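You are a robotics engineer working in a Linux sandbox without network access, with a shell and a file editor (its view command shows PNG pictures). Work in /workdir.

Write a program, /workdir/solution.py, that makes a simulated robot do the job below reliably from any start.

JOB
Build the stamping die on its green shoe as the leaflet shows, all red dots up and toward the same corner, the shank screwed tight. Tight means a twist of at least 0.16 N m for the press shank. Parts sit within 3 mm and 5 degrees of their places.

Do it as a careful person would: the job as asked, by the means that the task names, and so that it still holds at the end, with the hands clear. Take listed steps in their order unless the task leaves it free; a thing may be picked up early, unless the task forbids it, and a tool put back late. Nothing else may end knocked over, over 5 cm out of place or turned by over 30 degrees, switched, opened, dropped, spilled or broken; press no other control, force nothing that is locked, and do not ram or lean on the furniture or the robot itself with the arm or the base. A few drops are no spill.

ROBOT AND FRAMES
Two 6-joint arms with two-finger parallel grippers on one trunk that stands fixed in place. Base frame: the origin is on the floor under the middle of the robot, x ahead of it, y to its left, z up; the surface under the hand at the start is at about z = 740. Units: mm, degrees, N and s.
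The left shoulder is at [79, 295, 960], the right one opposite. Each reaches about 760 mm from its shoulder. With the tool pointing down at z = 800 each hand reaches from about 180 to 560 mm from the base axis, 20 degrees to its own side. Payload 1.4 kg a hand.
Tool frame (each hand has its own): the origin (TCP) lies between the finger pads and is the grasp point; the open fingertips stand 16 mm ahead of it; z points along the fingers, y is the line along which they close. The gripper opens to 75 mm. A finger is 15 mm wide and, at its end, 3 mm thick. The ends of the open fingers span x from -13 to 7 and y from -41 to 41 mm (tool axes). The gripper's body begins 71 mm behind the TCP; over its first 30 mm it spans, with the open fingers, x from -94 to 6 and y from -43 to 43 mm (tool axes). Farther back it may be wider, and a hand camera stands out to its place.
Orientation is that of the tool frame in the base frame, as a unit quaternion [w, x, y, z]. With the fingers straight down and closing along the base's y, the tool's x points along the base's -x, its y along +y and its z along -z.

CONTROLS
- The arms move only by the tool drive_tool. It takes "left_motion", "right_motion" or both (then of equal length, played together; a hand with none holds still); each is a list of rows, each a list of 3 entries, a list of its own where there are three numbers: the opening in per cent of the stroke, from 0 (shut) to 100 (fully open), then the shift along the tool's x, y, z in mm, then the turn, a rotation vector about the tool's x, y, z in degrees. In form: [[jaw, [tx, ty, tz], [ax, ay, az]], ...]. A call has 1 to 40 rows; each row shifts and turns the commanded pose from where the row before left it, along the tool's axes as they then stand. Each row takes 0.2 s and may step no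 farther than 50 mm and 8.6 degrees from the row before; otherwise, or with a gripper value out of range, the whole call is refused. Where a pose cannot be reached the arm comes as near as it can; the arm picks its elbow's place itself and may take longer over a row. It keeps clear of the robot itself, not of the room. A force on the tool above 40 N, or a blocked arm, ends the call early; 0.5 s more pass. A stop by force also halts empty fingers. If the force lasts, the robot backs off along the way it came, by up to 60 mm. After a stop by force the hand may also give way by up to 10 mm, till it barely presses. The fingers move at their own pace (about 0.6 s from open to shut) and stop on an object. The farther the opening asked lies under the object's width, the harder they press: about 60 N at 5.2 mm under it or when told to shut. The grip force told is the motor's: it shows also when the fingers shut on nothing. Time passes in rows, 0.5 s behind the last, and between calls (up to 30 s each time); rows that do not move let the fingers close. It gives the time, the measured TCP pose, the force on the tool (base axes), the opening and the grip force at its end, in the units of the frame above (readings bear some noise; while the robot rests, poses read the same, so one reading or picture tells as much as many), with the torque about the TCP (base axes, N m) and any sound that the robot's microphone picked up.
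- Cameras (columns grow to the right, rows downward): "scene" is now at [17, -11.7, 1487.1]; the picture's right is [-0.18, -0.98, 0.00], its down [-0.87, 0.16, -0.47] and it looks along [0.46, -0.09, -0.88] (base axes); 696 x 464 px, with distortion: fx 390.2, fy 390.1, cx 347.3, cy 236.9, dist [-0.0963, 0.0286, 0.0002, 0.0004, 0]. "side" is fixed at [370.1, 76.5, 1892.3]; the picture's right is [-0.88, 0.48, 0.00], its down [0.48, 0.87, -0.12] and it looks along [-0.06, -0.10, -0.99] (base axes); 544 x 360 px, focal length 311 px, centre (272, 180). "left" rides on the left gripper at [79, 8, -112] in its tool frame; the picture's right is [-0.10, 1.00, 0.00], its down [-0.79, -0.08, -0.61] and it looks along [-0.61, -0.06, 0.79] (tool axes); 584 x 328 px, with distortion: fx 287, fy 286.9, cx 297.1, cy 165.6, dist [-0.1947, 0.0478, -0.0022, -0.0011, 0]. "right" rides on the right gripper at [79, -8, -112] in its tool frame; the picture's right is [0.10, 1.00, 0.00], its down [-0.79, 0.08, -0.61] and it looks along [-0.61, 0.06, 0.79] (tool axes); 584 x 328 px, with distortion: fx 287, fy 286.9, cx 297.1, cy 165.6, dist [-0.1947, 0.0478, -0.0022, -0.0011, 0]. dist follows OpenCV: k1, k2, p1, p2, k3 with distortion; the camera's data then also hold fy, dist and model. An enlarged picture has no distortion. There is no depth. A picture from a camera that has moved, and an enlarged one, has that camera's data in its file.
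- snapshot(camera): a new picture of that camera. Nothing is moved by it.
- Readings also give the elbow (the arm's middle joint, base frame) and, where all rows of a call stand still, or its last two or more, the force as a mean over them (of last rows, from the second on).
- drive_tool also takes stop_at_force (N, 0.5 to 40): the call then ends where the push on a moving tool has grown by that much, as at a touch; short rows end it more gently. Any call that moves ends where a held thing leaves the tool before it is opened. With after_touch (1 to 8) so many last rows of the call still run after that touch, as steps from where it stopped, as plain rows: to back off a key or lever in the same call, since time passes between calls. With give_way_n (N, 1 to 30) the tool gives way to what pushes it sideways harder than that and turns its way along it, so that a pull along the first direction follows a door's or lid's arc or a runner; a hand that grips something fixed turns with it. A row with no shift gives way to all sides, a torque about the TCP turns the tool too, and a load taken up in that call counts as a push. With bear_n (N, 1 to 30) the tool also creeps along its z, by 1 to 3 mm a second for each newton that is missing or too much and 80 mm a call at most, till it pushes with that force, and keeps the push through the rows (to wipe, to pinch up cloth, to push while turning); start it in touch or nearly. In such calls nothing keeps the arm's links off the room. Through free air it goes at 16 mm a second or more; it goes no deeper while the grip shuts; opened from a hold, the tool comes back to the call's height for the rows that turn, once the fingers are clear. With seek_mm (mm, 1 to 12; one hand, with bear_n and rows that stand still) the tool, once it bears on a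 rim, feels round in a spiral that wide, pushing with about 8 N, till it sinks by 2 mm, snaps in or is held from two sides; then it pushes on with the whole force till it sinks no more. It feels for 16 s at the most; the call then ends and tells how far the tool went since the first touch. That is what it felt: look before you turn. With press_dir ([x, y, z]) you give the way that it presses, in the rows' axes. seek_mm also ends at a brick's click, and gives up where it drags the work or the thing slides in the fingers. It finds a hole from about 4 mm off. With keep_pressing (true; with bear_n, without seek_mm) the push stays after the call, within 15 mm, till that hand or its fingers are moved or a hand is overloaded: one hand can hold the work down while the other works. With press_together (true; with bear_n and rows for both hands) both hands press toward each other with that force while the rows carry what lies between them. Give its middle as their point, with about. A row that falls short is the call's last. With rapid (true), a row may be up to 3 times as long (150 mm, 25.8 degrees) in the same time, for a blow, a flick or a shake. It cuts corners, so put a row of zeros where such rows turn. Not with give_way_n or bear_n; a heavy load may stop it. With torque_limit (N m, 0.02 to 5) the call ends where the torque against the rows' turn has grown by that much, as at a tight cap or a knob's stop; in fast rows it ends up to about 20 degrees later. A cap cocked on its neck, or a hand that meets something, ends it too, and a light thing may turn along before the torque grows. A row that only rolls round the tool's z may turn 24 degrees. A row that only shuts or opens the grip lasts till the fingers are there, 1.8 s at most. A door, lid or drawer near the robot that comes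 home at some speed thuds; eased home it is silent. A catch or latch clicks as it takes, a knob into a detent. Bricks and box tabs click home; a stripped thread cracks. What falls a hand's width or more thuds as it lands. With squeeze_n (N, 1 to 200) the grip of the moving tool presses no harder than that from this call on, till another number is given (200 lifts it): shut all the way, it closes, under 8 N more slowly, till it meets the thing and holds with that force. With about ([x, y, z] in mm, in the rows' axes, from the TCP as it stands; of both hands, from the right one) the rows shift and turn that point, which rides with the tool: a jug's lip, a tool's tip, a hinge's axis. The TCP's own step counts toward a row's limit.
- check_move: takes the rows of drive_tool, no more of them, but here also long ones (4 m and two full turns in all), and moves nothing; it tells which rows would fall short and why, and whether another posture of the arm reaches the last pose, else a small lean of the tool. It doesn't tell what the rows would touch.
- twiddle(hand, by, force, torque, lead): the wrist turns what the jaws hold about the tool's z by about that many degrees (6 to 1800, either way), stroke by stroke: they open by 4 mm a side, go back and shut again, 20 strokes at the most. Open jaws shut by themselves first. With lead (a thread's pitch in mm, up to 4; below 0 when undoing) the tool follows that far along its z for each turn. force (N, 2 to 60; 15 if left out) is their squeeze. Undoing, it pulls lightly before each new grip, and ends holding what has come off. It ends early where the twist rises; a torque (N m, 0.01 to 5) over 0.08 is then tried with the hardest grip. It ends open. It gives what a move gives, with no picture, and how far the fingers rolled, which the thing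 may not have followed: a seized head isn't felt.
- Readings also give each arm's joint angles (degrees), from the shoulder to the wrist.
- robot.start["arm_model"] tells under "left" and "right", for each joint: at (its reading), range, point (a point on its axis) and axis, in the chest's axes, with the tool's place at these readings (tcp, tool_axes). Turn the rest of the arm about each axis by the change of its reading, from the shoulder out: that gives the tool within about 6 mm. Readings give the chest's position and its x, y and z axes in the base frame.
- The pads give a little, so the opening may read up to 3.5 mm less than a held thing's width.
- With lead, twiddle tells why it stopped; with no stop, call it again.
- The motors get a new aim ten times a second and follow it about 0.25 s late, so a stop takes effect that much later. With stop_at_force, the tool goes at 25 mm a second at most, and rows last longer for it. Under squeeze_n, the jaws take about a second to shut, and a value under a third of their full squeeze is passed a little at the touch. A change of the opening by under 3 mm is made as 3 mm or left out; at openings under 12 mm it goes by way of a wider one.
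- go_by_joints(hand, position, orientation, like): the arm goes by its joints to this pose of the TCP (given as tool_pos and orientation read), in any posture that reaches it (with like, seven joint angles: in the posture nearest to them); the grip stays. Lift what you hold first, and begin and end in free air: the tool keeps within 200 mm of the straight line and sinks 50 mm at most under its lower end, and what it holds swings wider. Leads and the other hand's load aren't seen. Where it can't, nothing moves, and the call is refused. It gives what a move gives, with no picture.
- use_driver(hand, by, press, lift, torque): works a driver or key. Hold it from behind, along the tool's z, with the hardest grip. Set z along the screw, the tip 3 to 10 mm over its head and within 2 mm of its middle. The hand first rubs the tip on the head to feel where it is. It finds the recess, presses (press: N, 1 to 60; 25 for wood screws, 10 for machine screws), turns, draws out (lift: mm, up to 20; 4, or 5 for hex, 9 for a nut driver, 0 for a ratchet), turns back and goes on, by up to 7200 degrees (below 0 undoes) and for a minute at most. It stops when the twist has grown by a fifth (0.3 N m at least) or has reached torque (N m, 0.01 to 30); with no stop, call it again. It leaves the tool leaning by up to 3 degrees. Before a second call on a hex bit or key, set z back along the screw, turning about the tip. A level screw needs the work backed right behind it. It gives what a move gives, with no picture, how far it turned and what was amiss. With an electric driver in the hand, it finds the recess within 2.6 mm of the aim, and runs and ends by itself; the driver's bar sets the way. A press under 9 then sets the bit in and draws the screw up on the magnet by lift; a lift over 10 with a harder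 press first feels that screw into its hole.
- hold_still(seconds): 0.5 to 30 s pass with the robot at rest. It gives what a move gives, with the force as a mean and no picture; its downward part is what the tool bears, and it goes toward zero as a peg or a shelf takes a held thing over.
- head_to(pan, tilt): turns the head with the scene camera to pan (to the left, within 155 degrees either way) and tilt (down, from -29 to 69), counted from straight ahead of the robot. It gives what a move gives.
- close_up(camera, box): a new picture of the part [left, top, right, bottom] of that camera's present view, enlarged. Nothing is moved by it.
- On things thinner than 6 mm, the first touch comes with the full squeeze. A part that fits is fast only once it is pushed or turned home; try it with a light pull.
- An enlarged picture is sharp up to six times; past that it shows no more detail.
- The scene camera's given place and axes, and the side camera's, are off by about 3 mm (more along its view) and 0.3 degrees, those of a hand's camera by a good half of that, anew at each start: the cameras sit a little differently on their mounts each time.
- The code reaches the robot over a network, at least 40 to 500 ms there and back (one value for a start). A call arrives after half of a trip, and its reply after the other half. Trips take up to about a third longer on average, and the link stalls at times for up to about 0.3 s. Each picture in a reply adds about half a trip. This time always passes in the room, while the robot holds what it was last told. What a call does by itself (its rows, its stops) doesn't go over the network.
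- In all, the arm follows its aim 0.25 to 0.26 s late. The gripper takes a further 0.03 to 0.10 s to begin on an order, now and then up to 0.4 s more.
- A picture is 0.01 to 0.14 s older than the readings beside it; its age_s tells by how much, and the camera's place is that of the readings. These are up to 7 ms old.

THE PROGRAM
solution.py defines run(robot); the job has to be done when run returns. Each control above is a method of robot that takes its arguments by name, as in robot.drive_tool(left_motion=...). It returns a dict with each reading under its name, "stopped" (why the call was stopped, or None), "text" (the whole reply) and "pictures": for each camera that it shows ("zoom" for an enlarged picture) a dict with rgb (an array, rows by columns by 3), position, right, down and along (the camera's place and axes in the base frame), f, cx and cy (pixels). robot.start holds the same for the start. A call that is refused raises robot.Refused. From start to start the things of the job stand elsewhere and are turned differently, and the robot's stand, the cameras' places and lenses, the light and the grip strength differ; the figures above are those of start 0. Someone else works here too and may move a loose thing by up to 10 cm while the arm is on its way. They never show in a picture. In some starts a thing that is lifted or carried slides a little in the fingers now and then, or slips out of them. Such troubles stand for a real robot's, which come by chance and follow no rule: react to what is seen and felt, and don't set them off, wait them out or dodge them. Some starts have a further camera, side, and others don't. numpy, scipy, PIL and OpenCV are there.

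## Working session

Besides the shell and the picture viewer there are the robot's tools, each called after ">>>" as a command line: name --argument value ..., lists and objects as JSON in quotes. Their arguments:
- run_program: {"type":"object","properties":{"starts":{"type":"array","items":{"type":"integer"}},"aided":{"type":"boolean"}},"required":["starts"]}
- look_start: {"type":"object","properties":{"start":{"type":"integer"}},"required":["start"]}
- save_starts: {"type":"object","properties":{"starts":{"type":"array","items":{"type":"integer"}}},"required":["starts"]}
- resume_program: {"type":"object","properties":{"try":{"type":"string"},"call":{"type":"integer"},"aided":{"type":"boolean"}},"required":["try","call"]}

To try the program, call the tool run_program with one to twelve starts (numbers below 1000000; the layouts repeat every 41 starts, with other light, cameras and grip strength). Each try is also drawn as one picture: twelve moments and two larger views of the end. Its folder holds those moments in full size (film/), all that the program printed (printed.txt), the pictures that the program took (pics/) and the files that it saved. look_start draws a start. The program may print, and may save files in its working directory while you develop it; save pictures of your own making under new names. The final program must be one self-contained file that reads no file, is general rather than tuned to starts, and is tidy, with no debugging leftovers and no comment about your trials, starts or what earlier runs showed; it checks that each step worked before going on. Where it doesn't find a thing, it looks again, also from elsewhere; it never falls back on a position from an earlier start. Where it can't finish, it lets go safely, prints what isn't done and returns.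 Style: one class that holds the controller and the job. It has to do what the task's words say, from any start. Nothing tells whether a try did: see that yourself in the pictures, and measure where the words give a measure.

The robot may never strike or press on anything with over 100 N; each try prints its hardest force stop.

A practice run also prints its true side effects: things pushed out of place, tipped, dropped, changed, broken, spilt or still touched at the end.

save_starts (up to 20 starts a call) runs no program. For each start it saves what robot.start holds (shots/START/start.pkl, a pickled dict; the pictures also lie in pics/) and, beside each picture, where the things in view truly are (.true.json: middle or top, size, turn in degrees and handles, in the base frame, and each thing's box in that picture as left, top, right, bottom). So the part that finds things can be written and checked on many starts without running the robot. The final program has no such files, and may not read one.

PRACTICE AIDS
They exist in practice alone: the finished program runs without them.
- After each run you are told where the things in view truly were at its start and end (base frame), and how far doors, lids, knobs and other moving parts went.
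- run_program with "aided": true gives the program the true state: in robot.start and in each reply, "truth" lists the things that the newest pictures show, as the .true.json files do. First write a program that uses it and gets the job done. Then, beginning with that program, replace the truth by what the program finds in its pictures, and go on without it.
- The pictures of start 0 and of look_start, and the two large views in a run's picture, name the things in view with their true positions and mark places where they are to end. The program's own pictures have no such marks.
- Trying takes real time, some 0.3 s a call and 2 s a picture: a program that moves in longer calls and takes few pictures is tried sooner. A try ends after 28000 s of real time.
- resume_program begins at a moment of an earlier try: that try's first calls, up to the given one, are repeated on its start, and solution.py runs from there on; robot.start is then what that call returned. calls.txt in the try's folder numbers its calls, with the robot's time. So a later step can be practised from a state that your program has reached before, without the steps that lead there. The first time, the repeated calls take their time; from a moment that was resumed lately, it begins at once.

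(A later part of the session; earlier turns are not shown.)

```bash
cd /workdir && cat src/f_builder.py
```

```text
# ------------------------------------------------------------------------------------ job

# Kind, what it is aimed at, its seat there, and how far it goes in from the first touch.
STEPS = [
    ("insert", "shoe", (0, 0, 14), 10),
    ("guide", "shoe", (0, -29, 24), 9),
    ("guide", "shoe", (0, 29, 24), 9),
    ("pillar", "shoe", (-58, 0, 6), 18),
    ("pillar", "shoe", (58, 0, 6), 18),
    ("stripper", "shoe", (0, 0, 38), 80),
    ("spring", "shoe", (-58, 0, 46), 72),
    ("spring", "shoe", (58, 0, 46), 72),
    ("punch plate", "shoe", (0, 0, 78), 40),
    ("round punch", "punch plate", (-16, 0, -37), 49),
    ("square punch", "punch plate", (12, 0, -37), 49),
    ("top plate", "punch plate", (0, 0, 12), 28),
    ("shank", "top plate", (0, 0, 11), 7),
]
IN_FINGERS = spread((0.8, 0.3, 0.8), (0.4, 1.2, 0.4))
SLIPPED = spread((3, 0.4, 3), (0.7, 5, 0.7))
IN_BLOCK = spread((1, 1, 0.1), (0.5, 0.5, 1))
# Where the hands look for what the head can't see: first along the robot's mount, then farther out.
SEARCH_POINTS = [(210, -330), (210, -100), (210, -560), (210, 180), (400, -600), (430, -350), (430, -100),
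                 (430, 200), (620, -500), (620, -250)]
# Where a place is felt for, try by try: shifts along and across the hand camera's line of sight.
NUDGES = [(0, 0), (0, 0), (2, 0), (-2, 0), (0, 0), (0, 2), (0, -2), (3.5, 0), (-3.5, 0)]
GOOD_FIT, FOUND = 0.55, 0.54
ASIDE = 45                              # how far to the side a plate is held while the die under it is measured
PITCH = 1.5
SEATED, TIGHT = 0.15, 0.28              # the twists in N m at which the shank's run-in and its tightening end


class Setback(Exception):
    """A step didn't work out; the scene has to be looked at again."""


class DieBuilder:
    def __init__(self, robot):
        self.robot, self.reply = robot, robot.start
        self.lenses = robot.start["pictures"]
        self.arms = [Arm(name, robot.start) for name in ("right", "left")]
        self.right, self.left = self.arms
        self.things, self.missing, self.failures = [], [], []
        for kind in WAYS:
            self.missing += [Frame(np.eye(4), kind=kind) for _ in range(1 + (kind in ("guide", "pillar", "spring")))]
        named = {thing.kind: thing for thing in self.missing}
        self.shoe, self.shank, self.rest = named["shoe"], named["shank"], named["rest"]
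        self.places = [Place(kind, named[host], seat, depth) for kind, host, seat, depth in STEPS]
        self.stand = Place("shank", self.rest, (0, 0, 3), 7)
        self.square = Place("top plate", self.shoe, (0, 0, 90), 28)
        for part, x in zip(self.missing[-3:], (-75, -25, 25)):
            part.place = Place(part.kind, named["block"], (x, 0, 6), 24)
            part.put(named["block"], part.place.T, IN_BLOCK)
        self.ground = []                     # where things have stood, so where there is table
        self.rest_home = self.rest.middle()
        self.leans = []                      # how far off the top plate was before each straightening
        self.head, self.attempt, self.unsure, self.dropped = None, None, True, False
        self.random = np.random.default_rng(0)
        self.mount = Frame(pose(8 * X), kind="mount")       # as it blocks the view, with a margin
        self.take(robot.start)
        for arm in self.arms:
            arm.aim = arm.q
            arm.camera.T = inv(arm.forward(arm.q)) @ camera_pose(self.lenses[arm.name])

    # ---------------------------------------------------------------- moving

    def take(self, reply):
        self.reply = reply
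        for arm in self.arms:
            arm.read(reply)
        return reply

    def drive(self, arm, rows, **options):
        """Plays rows of shift and turn.  Tells whether they ran to their end."""
        motion = [[arm.jaw / 0.75, list(row[:3]), list(row[3:] / DEG)] for row in rows]
        self.take(self.robot.drive_tool(**{arm.name + "_motion": motion}, **options))
        if self.reply["stopped"]:
            arm.aim = arm.q
        if arm.held and arm.jaw == 0 and arm.gap < arm.width - 5:
            part, arm.held, self.dropped = arm.held, None, True
            self.lose(part)
            raise Setback(f"the {part.kind} slipped out of the fingers")
        if "out of reach" in self.reply["text"] and norm(self.lag(arm)) > 10:
            arm.aim = arm.q
            raise Setback("the arm can't get there")
        return not self.reply["stopped"]

    def set_jaw(self, arm, gap, **options):
        arm.jaw = float(gap)
        self.drive(arm, [np.zeros(6)], **options)

    def follow(self, arm, path, speed, **options):
        """Moves along a dense path of joint readings, easing in and out."""
        poses = arm.forward(path)
        turning = Rotation.from_matrix(poses[1:, :3, :3] @ poses[:-1, :3, :3].transpose(0, 2, 1)).magnitude()
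        effort = np.max([np.linalg.norm(np.diff(poses[:, :3, 3], axis=0), axis=1) / (0.2 * speed),
                         turning / (min(7, speed / 8) * DEG), np.abs(np.diff(path, axis=0)).max(1) / (8 * DEG)], 0)
        progress = np.r_[0, np.cumsum(effort + 1e-6)]
        count = int(np.ceil(progress[-1] + min(3, 2 * progress[-1])))
        pace = np.minimum(np.minimum(np.arange(count), np.arange(count)[::-1]) + 1, 4)
        marks = np.r_[0, np.cumsum(pace)] / pace.sum() * progress[-1]
        poses = arm.forward(np.transpose([np.interp(marks, progress, joint) for joint in path.T]))
        rows = [offset(np.eye(4), step) for step in inv(poses[:-1]) @ poses[1:]]
        arm.aim = path[-1]
        return all(self.drive(arm, rows[k:k + 40], **options) for k in range(0, count, 40))

    def lag(self, arm):
        """How far the tool is from where it was last sent."""
        return arm.tool.T[:3, 3] - arm.placed(arm.aim)[:3, 3]

    def slide(self, arm, goal, speed=60, pressing=False, **options):
        """Moves the tool on a straight line; while it is `pressing`, from where it was last told to be."""
        start = arm.aim if pressing else arm.q
        T = arm.placed(start)
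        step = offset(T, goal)
        path, room = arm.solve(np.array([moved(T, s * step) for s in np.linspace(0, 1, 12)]))
        if room[-1] < -3:
            raise Setback("out of reach")
        return self.follow(arm, path, speed, **options)

    def clearance(self, arm, path, gaps, ignore=(), load=None):
        """For each set of joint readings, the free space round the hand, the forearm and the load.  The space under
        a thing counts as filled."""
        balls = hand_balls(*gaps)
        if load is not None:
            points = apply(load.T, load.shape.edges[::3, :3])
            balls = np.vstack([balls, np.c_[points, np.abs(load.shape.edges[::3, 6])]])
        joints = apply(arm.stand(arm.errors), arm.joints_at(path + arm.errors[:6]))
        forearm = np.stack([joints[:, 2] + s * (joints[:, 1] - joints[:, 2]) for s in (0, 0.2, 0.4, 0.6)], 1)
        points = np.concatenate([apply(arm.placed(path), balls[:, :3]), forearm], 1)
        radii = np.r_[balls[:, 3], np.full(4, 50)]
        free = np.minimum(points[..., 2] - TABLE - radii, 40)
        reach = radii.max() + 40
        least, most = points.min((0, 1)) - reach, points.max((0, 1)) + reach
        for body in self.things:
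            if body is load or body in ignore:
                continue
            low, high = body.extent()
            if (low < most)[:2].all() and (high > least).all():
                probes = np.maximum(points, (-np.inf, -np.inf, low[2]))
                near = (np.abs(probes - (low + high) / 2) - (high - low) / 2).max(-1) - radii < free
                room = body.distance(probes[near]) - np.broadcast_to(radii, near.shape)[near]
                free[near] = np.minimum(free[near], room)
        return np.minimum(free.min(1), arm.off_body(path, balls))

    def lifted(self, arm, q, height):
        """The joint readings with the tool at this height at least, drawn in or out if it has to be."""
        T = arm.placed(q)
        if height <= T[2, 3]:
            return q
        inward = (arm.base - T[:3, 3]) * [1, 1, 0]
        shifts = [inward / norm(inward) * s + Z * (height - T[2, 3]) for s in (0, 15, -15, 30, -30, 60, -60, 100)]
        options, room = arm.solve(np.array([pose(shift) @ T for shift in shifts]))
        options = np.clip(options, *(arm.limits + [4 * DEG, -4 * DEG]).T)
        free = self.clearance(arm, options, (round(arm.gap),), load=arm.held)
        return options[np.argmax(np.minimum(room, 4) + 3 * np.minimum(free, 2))]

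    def travel(self, arm, goal):
        """Goes to these joint readings over the things on the table."""
        gaps = (round(arm.gap), round(max(arm.gap, arm.jaw)))
        floor = min(arm.placed(q)[2, 3] for q in (arm.q, goal))
        best = (-np.inf,)
        for height in np.arange(floor if arm.held else max(floor, TABLE + 160), TABLE + 340, 25):
            corners = [arm.q, self.lifted(arm, arm.q, height), self.lifted(arm, goal, height), goal]
            path = np.vstack([np.linspace(a, b, int(np.abs(b - a).max() / (1.5 * DEG)) + 2)
                              for a, b in zip(corners, corners[1:])])
            free = self.clearance(arm, path, gaps, load=arm.held)
            gone = np.r_[0, np.cumsum(np.linalg.norm(np.diff(arm.placed(path)[:, :3, 3], axis=0), axis=1))]
            near_ends = np.minimum(free[0] + 0.2 * gone, free[-1] + 0.2 * (gone[-1] - gone)) - 2
            wanted = np.minimum(35 if arm.held else 25, near_ends)
            best = max(best, ((free - wanted).min(), path, free), key=lambda option: option[0])
            if best[0] >= 0:
                break
        _, path, free = best
        if free[-1] < -3:
            raise Setback("there is no room for the hand")
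        if not self.follow(arm, path, 170 if arm.held else 220, **(dict(stop_at_force=15) if free.min() < 1 else {})):
            raise Setback("stopped on the way")

    def park(self, arm):
        rest = np.array([85 * arm.side, -10, 25, 70, 0, 0]) * DEG
        if np.abs(arm.q - rest).max() > 4 * DEG:
            self.travel(arm, rest)

    # --------------------------------------------------------------- looking

    def close_up(self, name, rays, most):
        """An enlarged picture of all that lies in these directions from a camera, as x and y over z."""
        lens = self.lenses[name]
        size = np.array(lens["rgb"].shape[1::-1])
        rays = np.clip(rays, -1.4, 1.4)
        square = np.minimum((rays ** 2).sum(1, keepdims=True), 2)
        k1, k2 = lens.get("dist", (0, 0))[:2]
        pixels = rays * (1 + k1 * square + k2 * square ** 2) * lens["f"] + [lens["cx"], lens["cy"]]
        low, high = np.clip(pixels.min(0), 0, size), np.clip(pixels.max(0), 0, size)
        half = size / 2 * np.clip(((high - low) / size).max(), 1 / most, 1)
        middle = np.clip((low + high) / 2, half, size - half)
        box = [int(v) for v in (*(middle - half), *(middle + half))]
        return self.robot.close_up(camera=name, box=box)["pictures"]["zoom"]

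    def overview(self):
        """The head camera's view of the table, put together from enlarged pictures."""
        f, centre = 1000, np.array([1000, 620])
        canvas = np.zeros((1240, 2000, 3), np.uint8)
        for way in itertools.product((-0.62, 0, 0.62), (-0.38, 0, 0.38)):
            tile = self.close_up("scene", way + np.outer((-1, 1), (0.33, 0.21)), 6)
            scale = f / tile["f"]
            warp = np.c_[scale * np.eye(2), centre - scale * np.array([tile["cx"], tile["cy"]])]
            cv2.warpAffine(tile["rgb"], warp, canvas.shape[1::-1], canvas, borderMode=cv2.BORDER_TRANSPARENT)
        picture = dict(rgb=canvas, f=f, cx=centre[0], cy=centre[1])
        self.head = camera_pose(tile)
        return View(picture, Frame(self.head), [self.mount, *self.things])

    def vantage(self, arm, point, height, unlike=0 * Z):
        """Goes to where the hand's camera has a free view of a point from this height, if possible in a direction
        that is not the `unlike` one."""
        poses, rays = [], []
        for yaw, tilt in itertools.product(np.arange(0, 360, 15) * DEG, np.arange(-30, 31, 10) * DEG):
            R = rot(Z * yaw) @ rot(Y * (np.pi + tilt))
            rays.append(R @ (-0.42, 0, 0.91))
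            poses.append(pose(point + rays[-1] * height / rays[-1][2] - R @ LENS, R))
        poses = np.array(poses)
        eyes = apply(poses, LENS[None])[:, 0]
        cost = self.strain(arm, poses, np.full(len(poses), 75), 0, 0, None, room=20)
        cost += 20 * ((eyes[:, 0] < 190) | (poses[:, 2, 3] < TABLE + 130))
        cost += np.abs(arm.solve(poses)[0] - arm.q).max(1) / 6 + 10 * np.maximum(np.dot(rays, unlike) - 0.7, 0)
        for body in self.things:
            if body.distance(point) > 5:
                cost += 3 * body.shape.hides(apply(inv(body.world()), point), apply(inv(body.world()), eyes))
        if cost.min() < 20:
            arm.jaw = 75.0
            self.travel(arm, arm.solve(poses[np.argmin(cost)])[0])
        return cost.min() < 20

    def hand_view(self, arm, points):
        arm.fingers.shape = hand_shape(arm.gap)
        local = apply(inv(arm.camera.world()), points)
        picture = self.close_up(arm.name, local[:, :2] / np.maximum(local[:, 2:], 1), 3)
        return View(picture, arm.camera, [arm.fingers, self.mount, *self.things])

    def find_fingers(self, arm):
        """Measures where the hand's camera sits, by the outline of the open fingers."""
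        view = self.hand_view(arm, apply(arm.tool.T, list(itertools.product((-40, 8), (-50, 50), (-30, 20)))))
        view.blockers, arm.fingers.shape.solids = [], []
        start = arm.camera.T
        if view.search([arm.fingers], arm.camera) < 0.5:
            arm.camera.T = start

    def measure_hold(self, view, part):
        """Fits the held part, also where it has slid or swung in the fingers.  Tells whether it is made out."""
        def weigh():
            seen = view.visible_edges([part])
            possible = not fast or part.place.is_under(part)
            return SimpleNamespace(T=part.T, fit=view.support(seen) * possible, count=len(seen[part]))

        def after_slide(slide):
            part.T, part.cov = pose(slide * down) @ part.seat, SLIPPED
            view.search([part], part)
            return weigh()

        def better(old, others):
            gains = [new.fit * min(1, new.count / max(old.count, 1)) - old.fit for new in others]
            return others[np.argmax(gains)] if max(gains) > (0.15 if old.fit > GOOD_FIT else 0.07) else old

        fast = part.place and part.place.holds_fast(part)
        down, slides = -part.parent.T[2, :3] * [1, 0, 1], np.arange(0, part.shape.sizes[2] / 2, 8)
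        view.refine(view.visible_edges([part]), [part], [part.seat], (4, 3, 3))
        steady = weigh()
        best = better(steady, [after_slide(slide) for slide in (slides if steady.fit < 0.7 else [0])])
        if best.fit < GOOD_FIT + 0.1:
            slips = itertools.product(slides, np.arange(-60, 61, 15) * DEG)
< truncated lines 273-848 >
...m, place.world()[:3, 3] + Z * (place.depth - 5), 0.5, 2)
            last = min(last, height)
        self.let_go(arm)
        if not self.settle(arm, part):
            raise Setback(f"the {part.kind} isn't down in its place")

    def settle(self, arm, part, heights=()):
        """Looks for a part in the place where it was let go, or at these heights over it; for a guide also beside
        its dowels.  Tells whether it is down in its place."""
        place, root = part.place, part.place.root()
        part.put(root, inv(root.T) @ place.world(), spread((0.6, 0.6, 1.1), (1.5, 1.5, 1)))
        guesses = [raised(part.T, height) for height in heights]
        if part.kind == "guide":
            guesses += [part.T @ pose(side * y * Y) @ turn(X, roll * DEG, part.shape.middle)
                        for side in (-1, 1) for y in (8, 11, 14, 17) for roll in (0, 90)]
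        if not self.look(arm, part, place, guesses):
            self.lose(part)
            return False
        self.note("error", place.error(part))
        play = 0.5 + part.T[2, 3] / 100
        part.cov = spread((play, play, 0.3), (0.3, 0.3, play))
        place.taken = place.is_under(part) and place.error(part)[2] < 3
        part.built_in = place.taken and root is self.shoe
        if not place.taken:
            part.seat = part.T
        return place.taken

    def bring(self, place):
        """Takes a loose part to its place, or to a spot on the table from which it can be taken there.
        Tells whether the place is filled."""
        if place.taken:
            return True
        goal, arm = place.world(), self.right
        loose = [part for part in self.find(place.kind) if not part.built_in]
        if not loose or place.parent not in self.things:
            raise Setback(f"the {place.parent.kind if loose else place.kind} can't be found")
        astray = [part for part in loose if part.place is place]
        plan = min((self.plan(arm, part, part.world(), goal, place) for part in astray or loose),
                   key=lambda plan: plan.cost)
        half_in = bool(astray) and place.is_under(plan.part)
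        relay = self.plan_relay(plan.part, place) if plan.cost > 3 and not half_in else None
        least = min(plan.cost, relay.cost + 1.5 if relay else np.inf)
        drag = self.plan_drag(plan.part) if least > 7 and plan.part.parent is None else None
        self.note("plan", place.kind, plan.cost, relay and (relay.cost, relay.arm.name, relay.goal[:3, 3]), drag and (drag.cost, drag.arm.name, drag.way))
        if drag and drag.cost + 4 < least and not 20 < least < 40:
            self.drag(drag)
            return False
        if least < plan.cost:
            self.pick(relay)
            self.lift(relay.arm)
            self.set_down(relay.arm, relay.goal)
            return False
        if not np.isfinite(plan.cost):
            self.inspect(plan.part, self.any_direction())
            raise Setback(f"the {place.kind} can't be reached")
        if half_in:
            plan.goal = nearest_like(place.kind, goal, plan.start)
        place.T = inv(place.parent.world()) @ plan.goal
        self.pick(plan)
        if not half_in:
            self.lift(arm)
            self.approach(arm, place)
            self.enter(arm, place)
        self.push_home(arm, place)
        return True

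    # -------------------------------------------------------------- screwing

    def plan_stroke(self, place, started):
        """The grip for a long and easy clockwise stroke on the shank in its place, and where the stroke begins."""
        arm, shank = self.right, self.shank
        holds, widths, costs, unseen = grips("shank")
        alike = raised(place.world(), 3) @ np.array(ANY_TURN)
        poses = (alike[None] @ holds[:, None]).reshape(-1, 4, 4)
        strain = self.strain(arm, poses, np.full(len(poses), widths[0]), 20, 6, shank).reshape(len(holds), -1)
        picking, starts = self.grip_costs(arm, shank, shank.world(), 50, 5)
        options = []
        for count in range(2, 13):
            worst = np.max([np.roll(strain, k, 1) for k in range(count + 1)], 0)
            total = worst + (costs + (0 if started else picking + 10 * unseen))[:, None] + 14 / count
            k, first = np.unravel_index(np.argmin(total), total.shape)
            start = nearest_like("shank", shank.world(), alike[first]) if started else starts[k]
            options.append(SimpleNamespace(cost=total[k, first], arm=arm, part=shank, grip=holds[k], width=widths[k],
                                           start=start, goal=raised(alike[first], -3), sweep=count * 15 * DEG))
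        return min(options, key=lambda option: option.cost)

    def swing(self, arm, place, angle, sink=0, speed=100, pressing=False, **options):
        """Turns the tool about the upright axis of a place.  Tells whether nothing stopped it."""
        T, axis = arm.placed(arm.aim if pressing else arm.q), place.world()[:3, 3]
        poses = [raised(turn(Z, s * angle, axis) @ T, -s * sink) for s in np.linspace(0, 1, 40)]
        return self.follow(arm, arm.solve(np.array(poses))[0], speed, **options)

    def swing_back(self, arm, place):
        """Takes the tool back to where the strokes begin."""
        self.swing(arm, place, (np.pi / 2 - place.error(self.shank)[5]) % (2 * np.pi) - np.pi / 2)

    def catch_thread(self, arm, place, sweep):
        """Presses the held shank into the mouth of its hole and turns it, till a light pull shows that it holds."""
        for attempt in range(4):
            self.line_up(arm, place)
            self.slide(arm, self.over(arm, place, place.depth - 4), 20)
            if attempt or self.misfit(arm, place)[2] > place.depth:
                self.wiggle(arm, place.world()[:3, 3], 1.5 + attempt, 0)
            self.swing(arm, place, -sweep, 0.5, pressing=True, torque_limit=TIGHT)
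            self.slide(arm, raised(arm.tool.T, 4), 20, pressing=True)
            if self.misfit(arm, place)[2] < place.depth + 0.8:
                self.slide(arm, raised(arm.placed(arm.aim), -4), 20, pressing=True)
                self.misfit(arm, place)
                return
            self.slide(arm, raised(arm.tool.T, 4))
            self.swing_back(arm, place)
        raise Setback("the shank's thread doesn't catch")

    def regrip(self, plan, place):
        """Opens the fingers round the shank, goes back to where the strokes begin and grips it again."""
        arm, shank, root = plan.arm, self.shank, place.root()
        height, arm.held = place.error(shank)[2], None
        shank.put(root, inv(root.T) @ shank.world(), spread((0.7, 0.7, 0.7), (1, 1, 1)))
        self.set_jaw(arm, opening(plan.width, 6))
        self.swing_back(arm, place)
        shank.put(root, inv(root.T) @ raised(place.world(), height), shank.cov)
        self.sight(arm, shank)
        self.grasp(plan)

    def run_in(self, plan, place):
        """Turns the shank down stroke by stroke till its collar meets the plate, and then tightens it slowly."""
        arm, turned = plan.arm, 0
        for _ in range(int(place.depth / PITCH * 2 * np.pi / plan.sweep) + 8):
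            self.regrip(plan, place)
            ran = self.swing(arm, place, -plan.sweep, 1.5 + plan.sweep / 4, torque_limit=SEATED)
            error = self.misfit(arm, place)
            turned += abs(error[5])
            if not ran:
                self.regrip(plan, place)
                ran = self.swing(arm, place, -min(plan.sweep, 40 * DEG), 1, 12, torque_limit=TIGHT)
                twist = self.reply[arm.name + "_wrist_torque"][2]
                if (not ran or twist > TIGHT + 0.1) and self.misfit(arm, place)[2] < 1.5:
                    return
            if error[2] > place.depth - 1.5 and turned > 4 * np.pi:
                break
        raise Setback("the shank doesn't go down")

    def screw_in(self, place):
        """Stands the shank in its rest, or from there screws it into the top plate.  Tells whether it is tight."""
        arm, shank = self.right, self.shank
        started = shank.place is place and shank in self.things
        if not started and not self.stand.taken:
            self.bring(self.stand)
            return False
        plan = self.plan_stroke(place, started)
        self.note("plan stroke", plan.cost, plan.sweep / DEG, np.degrees(np.arccos(-(plan.goal @ plan.grip)[2, 2])))
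        if not np.isfinite(plan.cost):
            raise Setback("the shank can't be turned")
        place.T = inv(place.parent.world()) @ plan.goal
        self.pick(plan)
        if not started:
            self.lift(arm)
            self.approach(arm, place)
            self.catch_thread(arm, place, plan.sweep)
        self.run_in(plan, place)
        self.let_go(arm)
        return self.settle(arm, shank)

    def gauge_stack(self):
        """Measures how the parts stand over the shoe with the head's camera, which knows the vertical best.
        Where that can't make the die out, the hand's measure stays."""
        self.park(self.right)
        camera = Frame(self.head, cov=spread(4, 0.25))
        shoe = Frame(self.shoe.T, cov=ON_TABLE + spread((4, 4, 0), 0), kind="shoe")
        twins = {part: Frame(part.T, shoe, spread((3, 3, 0.3), (0.3, 0.3, 3)), part.kind)
                 for part in self.riders(self.shoe)[1:]}
        bodies = [shoe, *twins.values()]
        local = apply(inv(camera.T), np.vstack([body.corners(15) for body in bodies]))
        others = [thing for thing in self.things if not thing.rides_on(self.shoe)]
        view = View(self.close_up("scene", local[:, :2] / local[:, 2:], 6), camera, [self.mount, *others])
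        view.search(bodies, shoe)
        upper = [part for part in twins if part.T[2, 3] > 30]
        free = [camera, shoe, *map(twins.get, upper)]
        view.refine(view.visible_edges(bodies), free, [frame.T for frame in free], (8, 5, 4, 3, 3))
        self.note("gauge fit", view.support(view.visible_edges(bodies)))
        if view.support(view.visible_edges(bodies)) > GOOD_FIT:
            for part in upper:
                part.put(self.shoe, twins[part].T, spread(0.4, 0.3))

    def straighten(self, place):
        """Sets the top plate square over the shoe, since the tightening leans the pillars.  Tells whether it was."""
        def is_square(error, limit):
            return norm(error[:2]) < limit and abs(error[5]) < limit * DEG

        arm, plate = self.right, self.shank.place.parent
        if plate not in self.things:
            raise Setback("the top plate can't be found")
        self.vantage(arm, plate.middle(), 200)
        self.sight(arm, plate)
        place.T = nearest_like(plate.kind, place.T, plate.T)
        self.note("error", place.error(plate))
        self.gauge_stack()
        self.note("error", place.error(plate))
        if is_square(place.error(plate), min(1.0 + 0.3 * len(self.leans), 2.7)):
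            return True
        self.leans.append(place.error(plate))
        spring_back = np.clip(0.8 * sum(self.leans[1:], np.zeros(6)), -2, 2)
        plan = self.plan(arm, plate, plate.world(), place.world(), place)
        if not np.isfinite(plan.cost):
            raise Setback("the top plate can't be reached")
        place.T = inv(self.shoe.T) @ nearest_like(plate.kind, place.world(), plan.start)
        self.pick(plan)
        self.slide(arm, self.over(arm, place, place.error(plate)[2] - 0.5), 20)
        for _ in range(4):
            error = self.misfit(arm, place) + spring_back
            if is_square(error, 0.5):
                break
            back = pose(-0.8 * error[:3] * [1, 1, 0]) @ turn(Z, -0.8 * error[5], plate.middle())
            self.slide(arm, back @ arm.placed(arm.aim), 20, pressing=True)
        self.let_go(arm)
        self.settle(arm, plate)
        return False

    def return_rest(self, place):
        """Puts the shank's rest back if a falling part has knocked it away.  Tells whether it is where it belongs."""
        way = (self.rest_home - self.rest.middle()) * [1, 1, 0]
        if norm(way) < 25:
            return True
        plan = self.plan(self.right, self.rest, self.rest.T, pose(way) @ self.rest.T)
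        if self.rest not in self.things or not np.isfinite(plan.cost):
            raise Setback("the rest can't be put back")
        self.pick(plan)
        self.lift(plan.arm)
        self.set_down(plan.arm, pose(way) @ plan.start)
        return False

    # ------------------------------------------------------------- the whole

    def free_hands(self):
        for arm in self.arms:
            if arm.held:
                self.put_back(arm)
            elif arm.jaw == 0:
                self.set_jaw(arm, opening(arm.width, 4))

    def recover(self):
        """Frees the hands and looks at everything anew.  Where someone else has moved the rest, there it belongs."""
        self.free_hands()
        before = self.rest.middle()
        self.survey()
        if not self.dropped:
            self.rest_home += self.rest.middle() - before
        self.unsure = self.dropped = False

    def persist(self, work, place):
        """Works at a place till that is done, with a fresh look round after each setback.  Tells whether it is."""
        for _ in range(30):
            try:
                if self.unsure:
                    self.recover()
                if work(place):
                    return True
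            except (Setback, self.robot.Refused) as trouble:
                print(f"Setback: {trouble}.")
                self.note("SETBACK", trouble)
                self.failures += [] if self.attempt is None else [self.attempt]
                self.attempt, self.unsure = None, True
        return False

    def withdraw(self):
        """Lets go of what is still held and takes both hands clear of the work."""
        for _ in range(3):
            try:
                self.free_hands()
                for arm in self.arms:
                    self.park(arm)
                return
            except (Setback, self.robot.Refused) as trouble:
                print(f"Setback: {trouble}.")

    def build(self):
        for arm in self.arms:
            self.find_fingers(arm)
        self.take(self.robot.head_to(pan=-8, tilt=55))
        steps = [(f"set in the {place.kind}", self.bring, place) for place in self.places[:-1]]
        steps += [("screw the shank tight", self.screw_in, self.places[-1]),
                  ("square up the stack", self.straighten, self.square),
                  ("put the shank's rest back", self.return_rest, self.stand)]
        while steps and self.persist(*steps[0][1:]):
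            steps.pop(0)
        self.withdraw()
        print("Not done: " + ", ".join(step[0] for step in steps) + "." if steps else "The die is built.")

    def note(self, *what):
        pass


def camera_pose(picture):
    axes = np.transpose([picture["right"], picture["down"], picture["along"]])
    return pose(picture["position"], Rotation.from_matrix(axes).as_matrix())


def run(robot):
    DieBuilder(robot).build()
```

```bash
cd /workdir && sed -n 270,560p src/f_builder.py
```

```text
        best = better(steady, [after_slide(slide) for slide in (slides if steady.fit < 0.7 else [0])])
        if best.fit < GOOD_FIT + 0.1:
            slips = itertools.product(slides, np.arange(-60, 61, 15) * DEG)
            view.search_among(part, [turn(Y, swing) @ pose(slide * down) @ part.seat for slide, swing in slips])
            best = better(best, [weigh()])
        part.T, part.cov = best.T, IN_FINGERS if best is steady else SLIPPED
        self.note("held", best.fit)
        if best.fit < GOOD_FIT:
            part.T, part.cov = part.seat, IN_FINGERS
            return steady.fit > GOOD_FIT - 0.08
        change = offset(part.seat, part.T)
        if change @ np.linalg.solve(SLIPPED, change) > 16:
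            part.seat = part.T
        # The part's size in the picture tells little of its distance, so that rests on how it was gripped.
        information = view.refine(view.visible_edges([part]), [part], [part.seat], (3,))
        ray = apply(part.T, part.shape.middle) - view.camera.T[:3, 3]
        doubt = np.r_[ray * 0.25 / part.shape.sizes[:2].max(), 0, 0, 0]
        keep = np.linalg.inv(np.eye(6) + information @ np.outer(doubt, doubt))
        pull = np.linalg.solve(part.cov, offset(part.seat, part.T))
        part.T = moved(part.T, np.linalg.solve(keep @ information + np.linalg.inv(part.cov), keep @ pull - pull))
        part.cov, change = IN_FINGERS, offset(part.seat, part.T)
        if change @ np.linalg.solve(IN_FINGERS, change) > 16:
            part.seat = part.T
        return True

    def sees_hold(self, arm):
        return self.measure_hold(self.hand_view(arm, arm.held.corners(20)), arm.held)

    def look(self, arm, subject, focus=None, guesses=()):
        """Measures a thing with all that it stands in or on, the held part and the tool in one picture.
        Returns the view if the thing is made out, near its last pose or one of the `guesses`."""
        arm.expect()
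        tool, held, anchor = arm.tool, arm.held, subject.parent or subject
        carry = np.vstack([tool.jacobian(anchor.T[None, :3, 3])[0], np.eye(6)[3:]])
        own, wide = anchor.cov, anchor.cov + carry @ tool.cov @ carry.T
        margin = 4 + 2.5 * np.sqrt(np.diag(wide)[:3].max()) + 15 * (anchor is not subject)
        points = [(focus or subject).corners(margin)] + ([held.corners(4)] if held else [])
        view = self.hand_view(arm, np.vstack(points + [apply(anchor.T @ T, subject.shape.middle) for T in guesses]))
        if held and not self.measure_hold(view, held):
            raise Setback(f"the {held.kind} can't be made out in the fingers")
        bodies = self.riders(anchor)
        free = [tool, *bodies]
        before = [frame.T for frame in free]
        prior = [frame.T if frame.seat is None else frame.seat for frame in free]
        anchor.cov = wide
        fit = view.search(bodies, anchor)
        anchor.cov = own
        self.note("fit", fit)
        if fit > 0.45 and anchor is not subject:
            fit, expected = view.search([subject], subject, 3), subject.T
            if guesses and (other := view.search_among(subject, guesses)) > fit + 0.08:
                fit, prior[free.index(subject)] = other, subject.T
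            else:
                subject.T = expected
        self.note("fit", fit)
        if fit < GOOD_FIT - 0.05:
            for frame, T in zip(free, before):
                frame.T = T
            return None
        information = view.refine(view.visible_edges(bodies), free, prior, (3, 5, 3, 3))
        posterior = np.linalg.inv(information + block_diag(*[np.linalg.inv(frame.cov) for frame in free]))
        arm.learn(posterior[:6, :6])
        k = 6 * free.index(anchor)
        anchor.cov = posterior[k:k + 6, k:k + 6] + spread((1, 1, 0.03), (0.01, 0.01, 0.5))
        return view

    # ------------------------------------------------------------- surveying

    def find(self, kind):
        return [thing for thing in self.things if thing.kind == kind]

    def riders(self, root):
        """A thing, and then all that stands in or on it."""
        return [root] + [body for body in self.things + self.missing if body.parent is root]

    def lose(self, thing):
        if thing.place:
            thing.place.taken = False
        thing.T, thing.parent, thing.seat, thing.last_seen = thing.world(), None, None, thing.middle()
        for body in self.riders(thing):
            self.things.remove(body)
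            self.missing.append(body)

    def regain(self, thing):
        for body in self.riders(thing):
            self.missing.remove(body)
            self.things.append(body)

    def seek(self, view, doubt, wanted, plain=False):
        """Looks for missing things in one picture and returns those that it finds.  A `plain` search takes only what
        rests on the table, away from where a closer look has failed."""
        found = []
        for root in sorted(wanted, key=lambda thing: list(WAYS).index(thing.kind)):
            if root.parent is not None:
                continue
            bodies, fits, unusual = self.riders(root), [], 0.1 if root.last_seen is None else 0.04
            for tilt in WAYS[root.kind]:
                if not fits or fits[0][0] < 0.72:
                    fits.append((view.locate(bodies, tilt, doubt) - unusual * bool(fits), root.T))
            score, root.T = max(fits, key=lambda fit: fit[0])
            self.note("seek", root.kind, score, root.middle(), root.T[:3, 2])
            if plain and any(norm(apply(T, root.shape.middle) - root.middle()) < 15 for T in root.refuted):
                continue
            if score < FOUND and not plain and root.last_seen is not None and root.kind in HOLDS:
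                score = view.locate_askew(root)
                self.note("seek askew", root.kind, score, root.middle(), root.T[:3, 2])
            if score > FOUND:
                root.cov, root.place = ON_TABLE, None
                self.regain(root)
                view.blockers += bodies
                found.append(root)
        return found

    def inspect(self, thing, unlike):
        """Looks at a thing from near by, if possible in a direction that is not the `unlike` one."""
        arm = self.nearest_arm(thing.middle())
        if self.vantage(arm, thing.middle(), 200, unlike):
            self.sight(arm, thing)

    def cross_check(self, things, eye):
        """Looks from another side at things that were seen askew, since one picture leaves their distance open."""
        for thing in things:
            if thing.askew:
                ray = np.r_[unit(thing.middle() - eye), 0, 0, 0]
                thing.cov = ASKEW + 12 ** 2 * np.outer(ray, ray)
                self.inspect(thing, ray[:3])

    def any_direction(self):
        return unit(self.random.normal((0, 0, -1.5), 1))

    def survey(self):
        """Sees that each thing is still where it was, and finds those that aren't."""
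        for arm in self.arms:
            self.park(arm)
        view = self.overview()
        for root in [thing for thing in self.things if thing.parent is None]:
            bodies, before, root.cov = self.riders(root), root.T, ASKEW if root.askew else 2 * ON_TABLE
            guests = [Frame(part.place.T, root, kind=part.kind) for part in self.missing
                      if part.place and part.place.parent is root]
            if view.share_in_sight(bodies) > 0.7 and all(view.confirm(bodies + more, 4) < 0.5 for more in ([], guests)):
                root.T = before
                self.lose(root)
        view.blockers = [self.mount, *self.things]
        self.seek(view, 0, [thing for thing in self.missing if not thing.place], plain=True)
        for part in [thing for thing in self.things if thing.parent and not thing.built_in]:
            if view.support(view.visible_edges([part])) < 0.35:
                self.lose(part)
        for part in [thing for thing in self.missing if thing.place and thing.place.parent in self.things]:
            self.wake(self.right)
            if self.vantage(self.right, part.place.world()[:3, 3] + Z * part.shape.sizes[2] / 2, 230):
                self.regain(part)
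                self.settle(self.right, part, np.arange(3, part.place.depth + 5, 3))
        view.blockers = [self.mount, *self.things]
        self.seek(view, 0, self.missing, plain=True)
        for point in [thing.last_seen for thing in self.missing if thing.last_seen is not None]:
            self.search_round(point, 240)
        view.blockers = [self.mount, *self.things]
        self.cross_check(self.seek(view, 0, self.missing), self.head[:3, 3])
        for point in SEARCH_POINTS:
            self.search_round(point, 320)
        for thing in self.missing:
            thing.refuted = []
        self.ground += [thing.corners()[:, :2] for thing in self.things if thing.kind != "leaflet"]

    def search_round(self, point, height):
        """Looks for the missing things with a hand's camera, from this height over a point on the table."""
        if all(thing.kind == "leaflet" for thing in self.missing):
            return
        arm, point = self.nearest_arm(point), np.array([*point[:2], TABLE])
        if not self.vantage(arm, point, height, self.any_direction()):
            return
        view = self.hand_view(arm, point + 0.47 * height * np.array([X, -X, Y, -Y]))
        found = self.seek(view, spread((2, 2, 6), (1.5, 1.5, 0)), self.missing)
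        for thing in found:
            thing.cov = spread((10, 10, 0.2), (0.05, 0.05, 4))
            if not thing.askew and not self.look(arm, thing):
                self.lose(thing)
        self.cross_check(found, arm.camera.world()[:3, 3])

    def nearest_arm(self, point):
        """The arm on this point's side, made ready for work."""
        arm = self.left if point[1] > 0 else self.right
        self.wake(arm)
        return arm

    def wake(self, arm):
        """Makes room for an arm.  Before its first work, it learns its errors by looking at two large things."""
        for other in self.arms:
            if other is not arm:
                self.park(other)
        large = [thing for thing in self.things if thing.parent is None and 150 < thing.shape.sizes[0] < 250]
        for thing in sorted(large, key=lambda thing: norm(thing.middle() - arm.base - 300 * X)):
            if arm.looks < 2 and self.vantage(arm, thing.middle(), 280):
                self.look(arm, thing)

    # -------------------------------------------------------------- planning

    def strain(self, arm, poses, widths, lift, margin, part, careful=True, room=0.6):
        """What it costs to have the tool at each pose and `lift` above it; infinite where it can't be."""
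        cost = np.full(len(poses), np.inf)
        tilt = np.arccos(np.clip(-poses[:, 2, 2], -1, 1)) / DEG
        index = np.flatnonzero((tilt < 70) & (np.abs(poses[:, 2, 1]) < 0.4))
        if len(index):
            q, spare = arm.solve(poses[index])
            above, left = arm.solve(raised(poses[index], lift))
            spare = np.minimum(spare, left)
            index, q, above, spare = (column[spare > 2] for column in (index, q, above, spare))
            over_mount = np.clip((190 - apply(poses[index], LENS[None])[:, 0, 0]) / 40, 0, 1)
            cost[index] = (tilt[index] / 40) ** 2 + 3 * np.maximum(1 - spare / 14, 0) ** 2 + over_mount
            for T in self.failures:
                cost[index] += 2 * np.exp(-(((poses[index] - T) / [0.4, 0.4, 0.4, 25]) ** 2).sum((1, 2)))
            for width in set(widths[index]) if careful else ():
                same = widths[index] == width
                gaps = (width, opening(width, margin))
                off_body = np.minimum(*(arm.off_body(path[same], hand_balls(*gaps)) for path in (q, above)))
                off_body = np.maximum(off_body / 2, off_body - 10) - 1.5
                free = np.minimum(self.clearance(arm, q[same], gaps, [part]), off_body)
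                cost[index[same]] += np.where(free > room, 2 * np.maximum(1 - free / 3, 0) ** 2, np.inf)
        return cost

    def grip_costs(self, arm, part, T, lift, margin, careful=True, among=None):
        """For each grip on the part at pose T: its least cost, and the part's like pose that has it."""
        holds, widths = grips(part.kind)[:2]
        alike = T @ np.array(HOLDS[part.kind][1])
        index = np.arange(len(holds)) if among is None else np.flatnonzero(among)
        poses = (alike[None] @ holds[index, None]).reshape(-1, 4, 4)
        costs = np.full((len(holds), len(alike)), np.inf)
        costs[index] = self.strain(arm, poses, np.repeat(widths[index], len(alike)), lift, margin, part,
                                   careful).reshape(-1, len(alike))
        return costs.min(1), alike[costs.argmin(1)]

    def blindness(self, arm, place, T, grip, width):
        """The cost of how little the hand's camera would see of a place, with its part at T in this grip."""
        T = T @ pose(ASIDE * place.covered * Y)
        bodies, lens = self.riders(place.root()), self.lenses[arm.name]
        fingers = Frame(T @ grip)
        fingers.shape = hand_shape(width)
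        blank = dict(lens, rgb=np.ones_like(lens["rgb"]), f=0.93 * lens["f"])
        view = View(blank, Frame(fingers.T @ arm.camera.T), [fingers, Frame(T, kind=place.kind)])
        seen = sum(map(len, view.visible_edges(bodies).values()))
        return 6 * max(0, 1 - seen / min(70, len(bodies[0].shape.edges) / 4)) ** 2

    def plan(self, arm, part, start, goal, place=None):
        """The cheapest way to bring a part from one pose to another, on the table or in a place, in one grip."""
        holds, widths, costs, unseen = grips(part.kind)
        lift = 15 + place.depth if place else 15
        picking, starts = self.grip_costs(arm, part, start, 50, 5)
        placing, goals = self.grip_costs(arm, part, goal, lift, 3, among=np.isfinite(picking))
        total = costs + picking + placing + (10 * unseen if place else 0)
        unchecked = np.full(len(total), place is not None)
        while unchecked[k := np.argmin(total)] and np.isfinite(total[k]):
            total[k] += self.blindness(arm, place, raised(goals[k], lift - 6), holds[k], widths[k])
            unchecked[k] = False
        return SimpleNamespace(cost=total[k], arm=arm, part=part, grip=holds[k], width=widths[k],
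                               start=starts[k], goal=goals[k])

    def standing_room(self, part, poses):
        """For each pose of a part, how far it would be from other things and from the rim of the known table."""
        points = apply(poses, part.shape.edges[::2, :3])
        rim = ConvexHull(np.vstack(self.ground)).equations
        free = np.minimum(25 - (points[..., :2] @ rim[:, :2].T + rim[:, 2]).max((1, 2)), 30)
        for body in self.things:
            low, high = body.extent()
            near = (free > 0) & (points.min(1) < high + 30).all(1) & (points.max(1) > low - 30).all(1)
            if body is not part and near.any():
                free[near] = np.minimum(free[near], body.distance(points[near]).min(1))
        return free

    def free_spots(self, part, count=300):
        """Poses on the table, clear of all other things, in which the part could be set down.  A guide that lies
        on its side need only be turned so far that it tips upright."""
        tipped = [30 * X, -30 * X] if part.kind == "guide" and part.world()[2, 2] < 0.5 else []
        ways = [part.shape.resting(tilt) for tilt in WAYS[part.kind] + tipped]
        ways = [T for T in ways if -0.3 < T[2, 2] - part.world()[2, 2] < 1.3] or ways[:1]
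        draws = self.random.uniform((220, -600, 0), (560, 200, 2 * np.pi), (3000, 3))
        poses = np.array([pose((x, y, 0), rot(Z * yaw)) @ ways[k % len(ways)] for k, (x, y, yaw) in enumerate(draws)])
        return poses[self.standing_room(part, poses) > 15][:count]

    def plan_relay(self, part, place):
        """The cheapest move to a free spot from which the right hand can take the part on to its place."""
        costs, unseen = grips(part.kind)[2:]
        spots, goal = self.free_spots(part), place.world()

        def rough(arm, known):
            among = known <= min(np.sort(known)[min(len(known) - 1, 70)], 99)
            return np.array([(known + self.grip_costs(arm, part, T, 50, 5, False, among)[0]).min() for T in spots])

        placing = self.grip_costs(self.right, part, goal, place.depth + 15, 3)[0]
        onward = rough(self.right, costs + 10 * unseen + placing)
        stuck = 25 - 5 * spots[:, 2, 2]
        options = []
```

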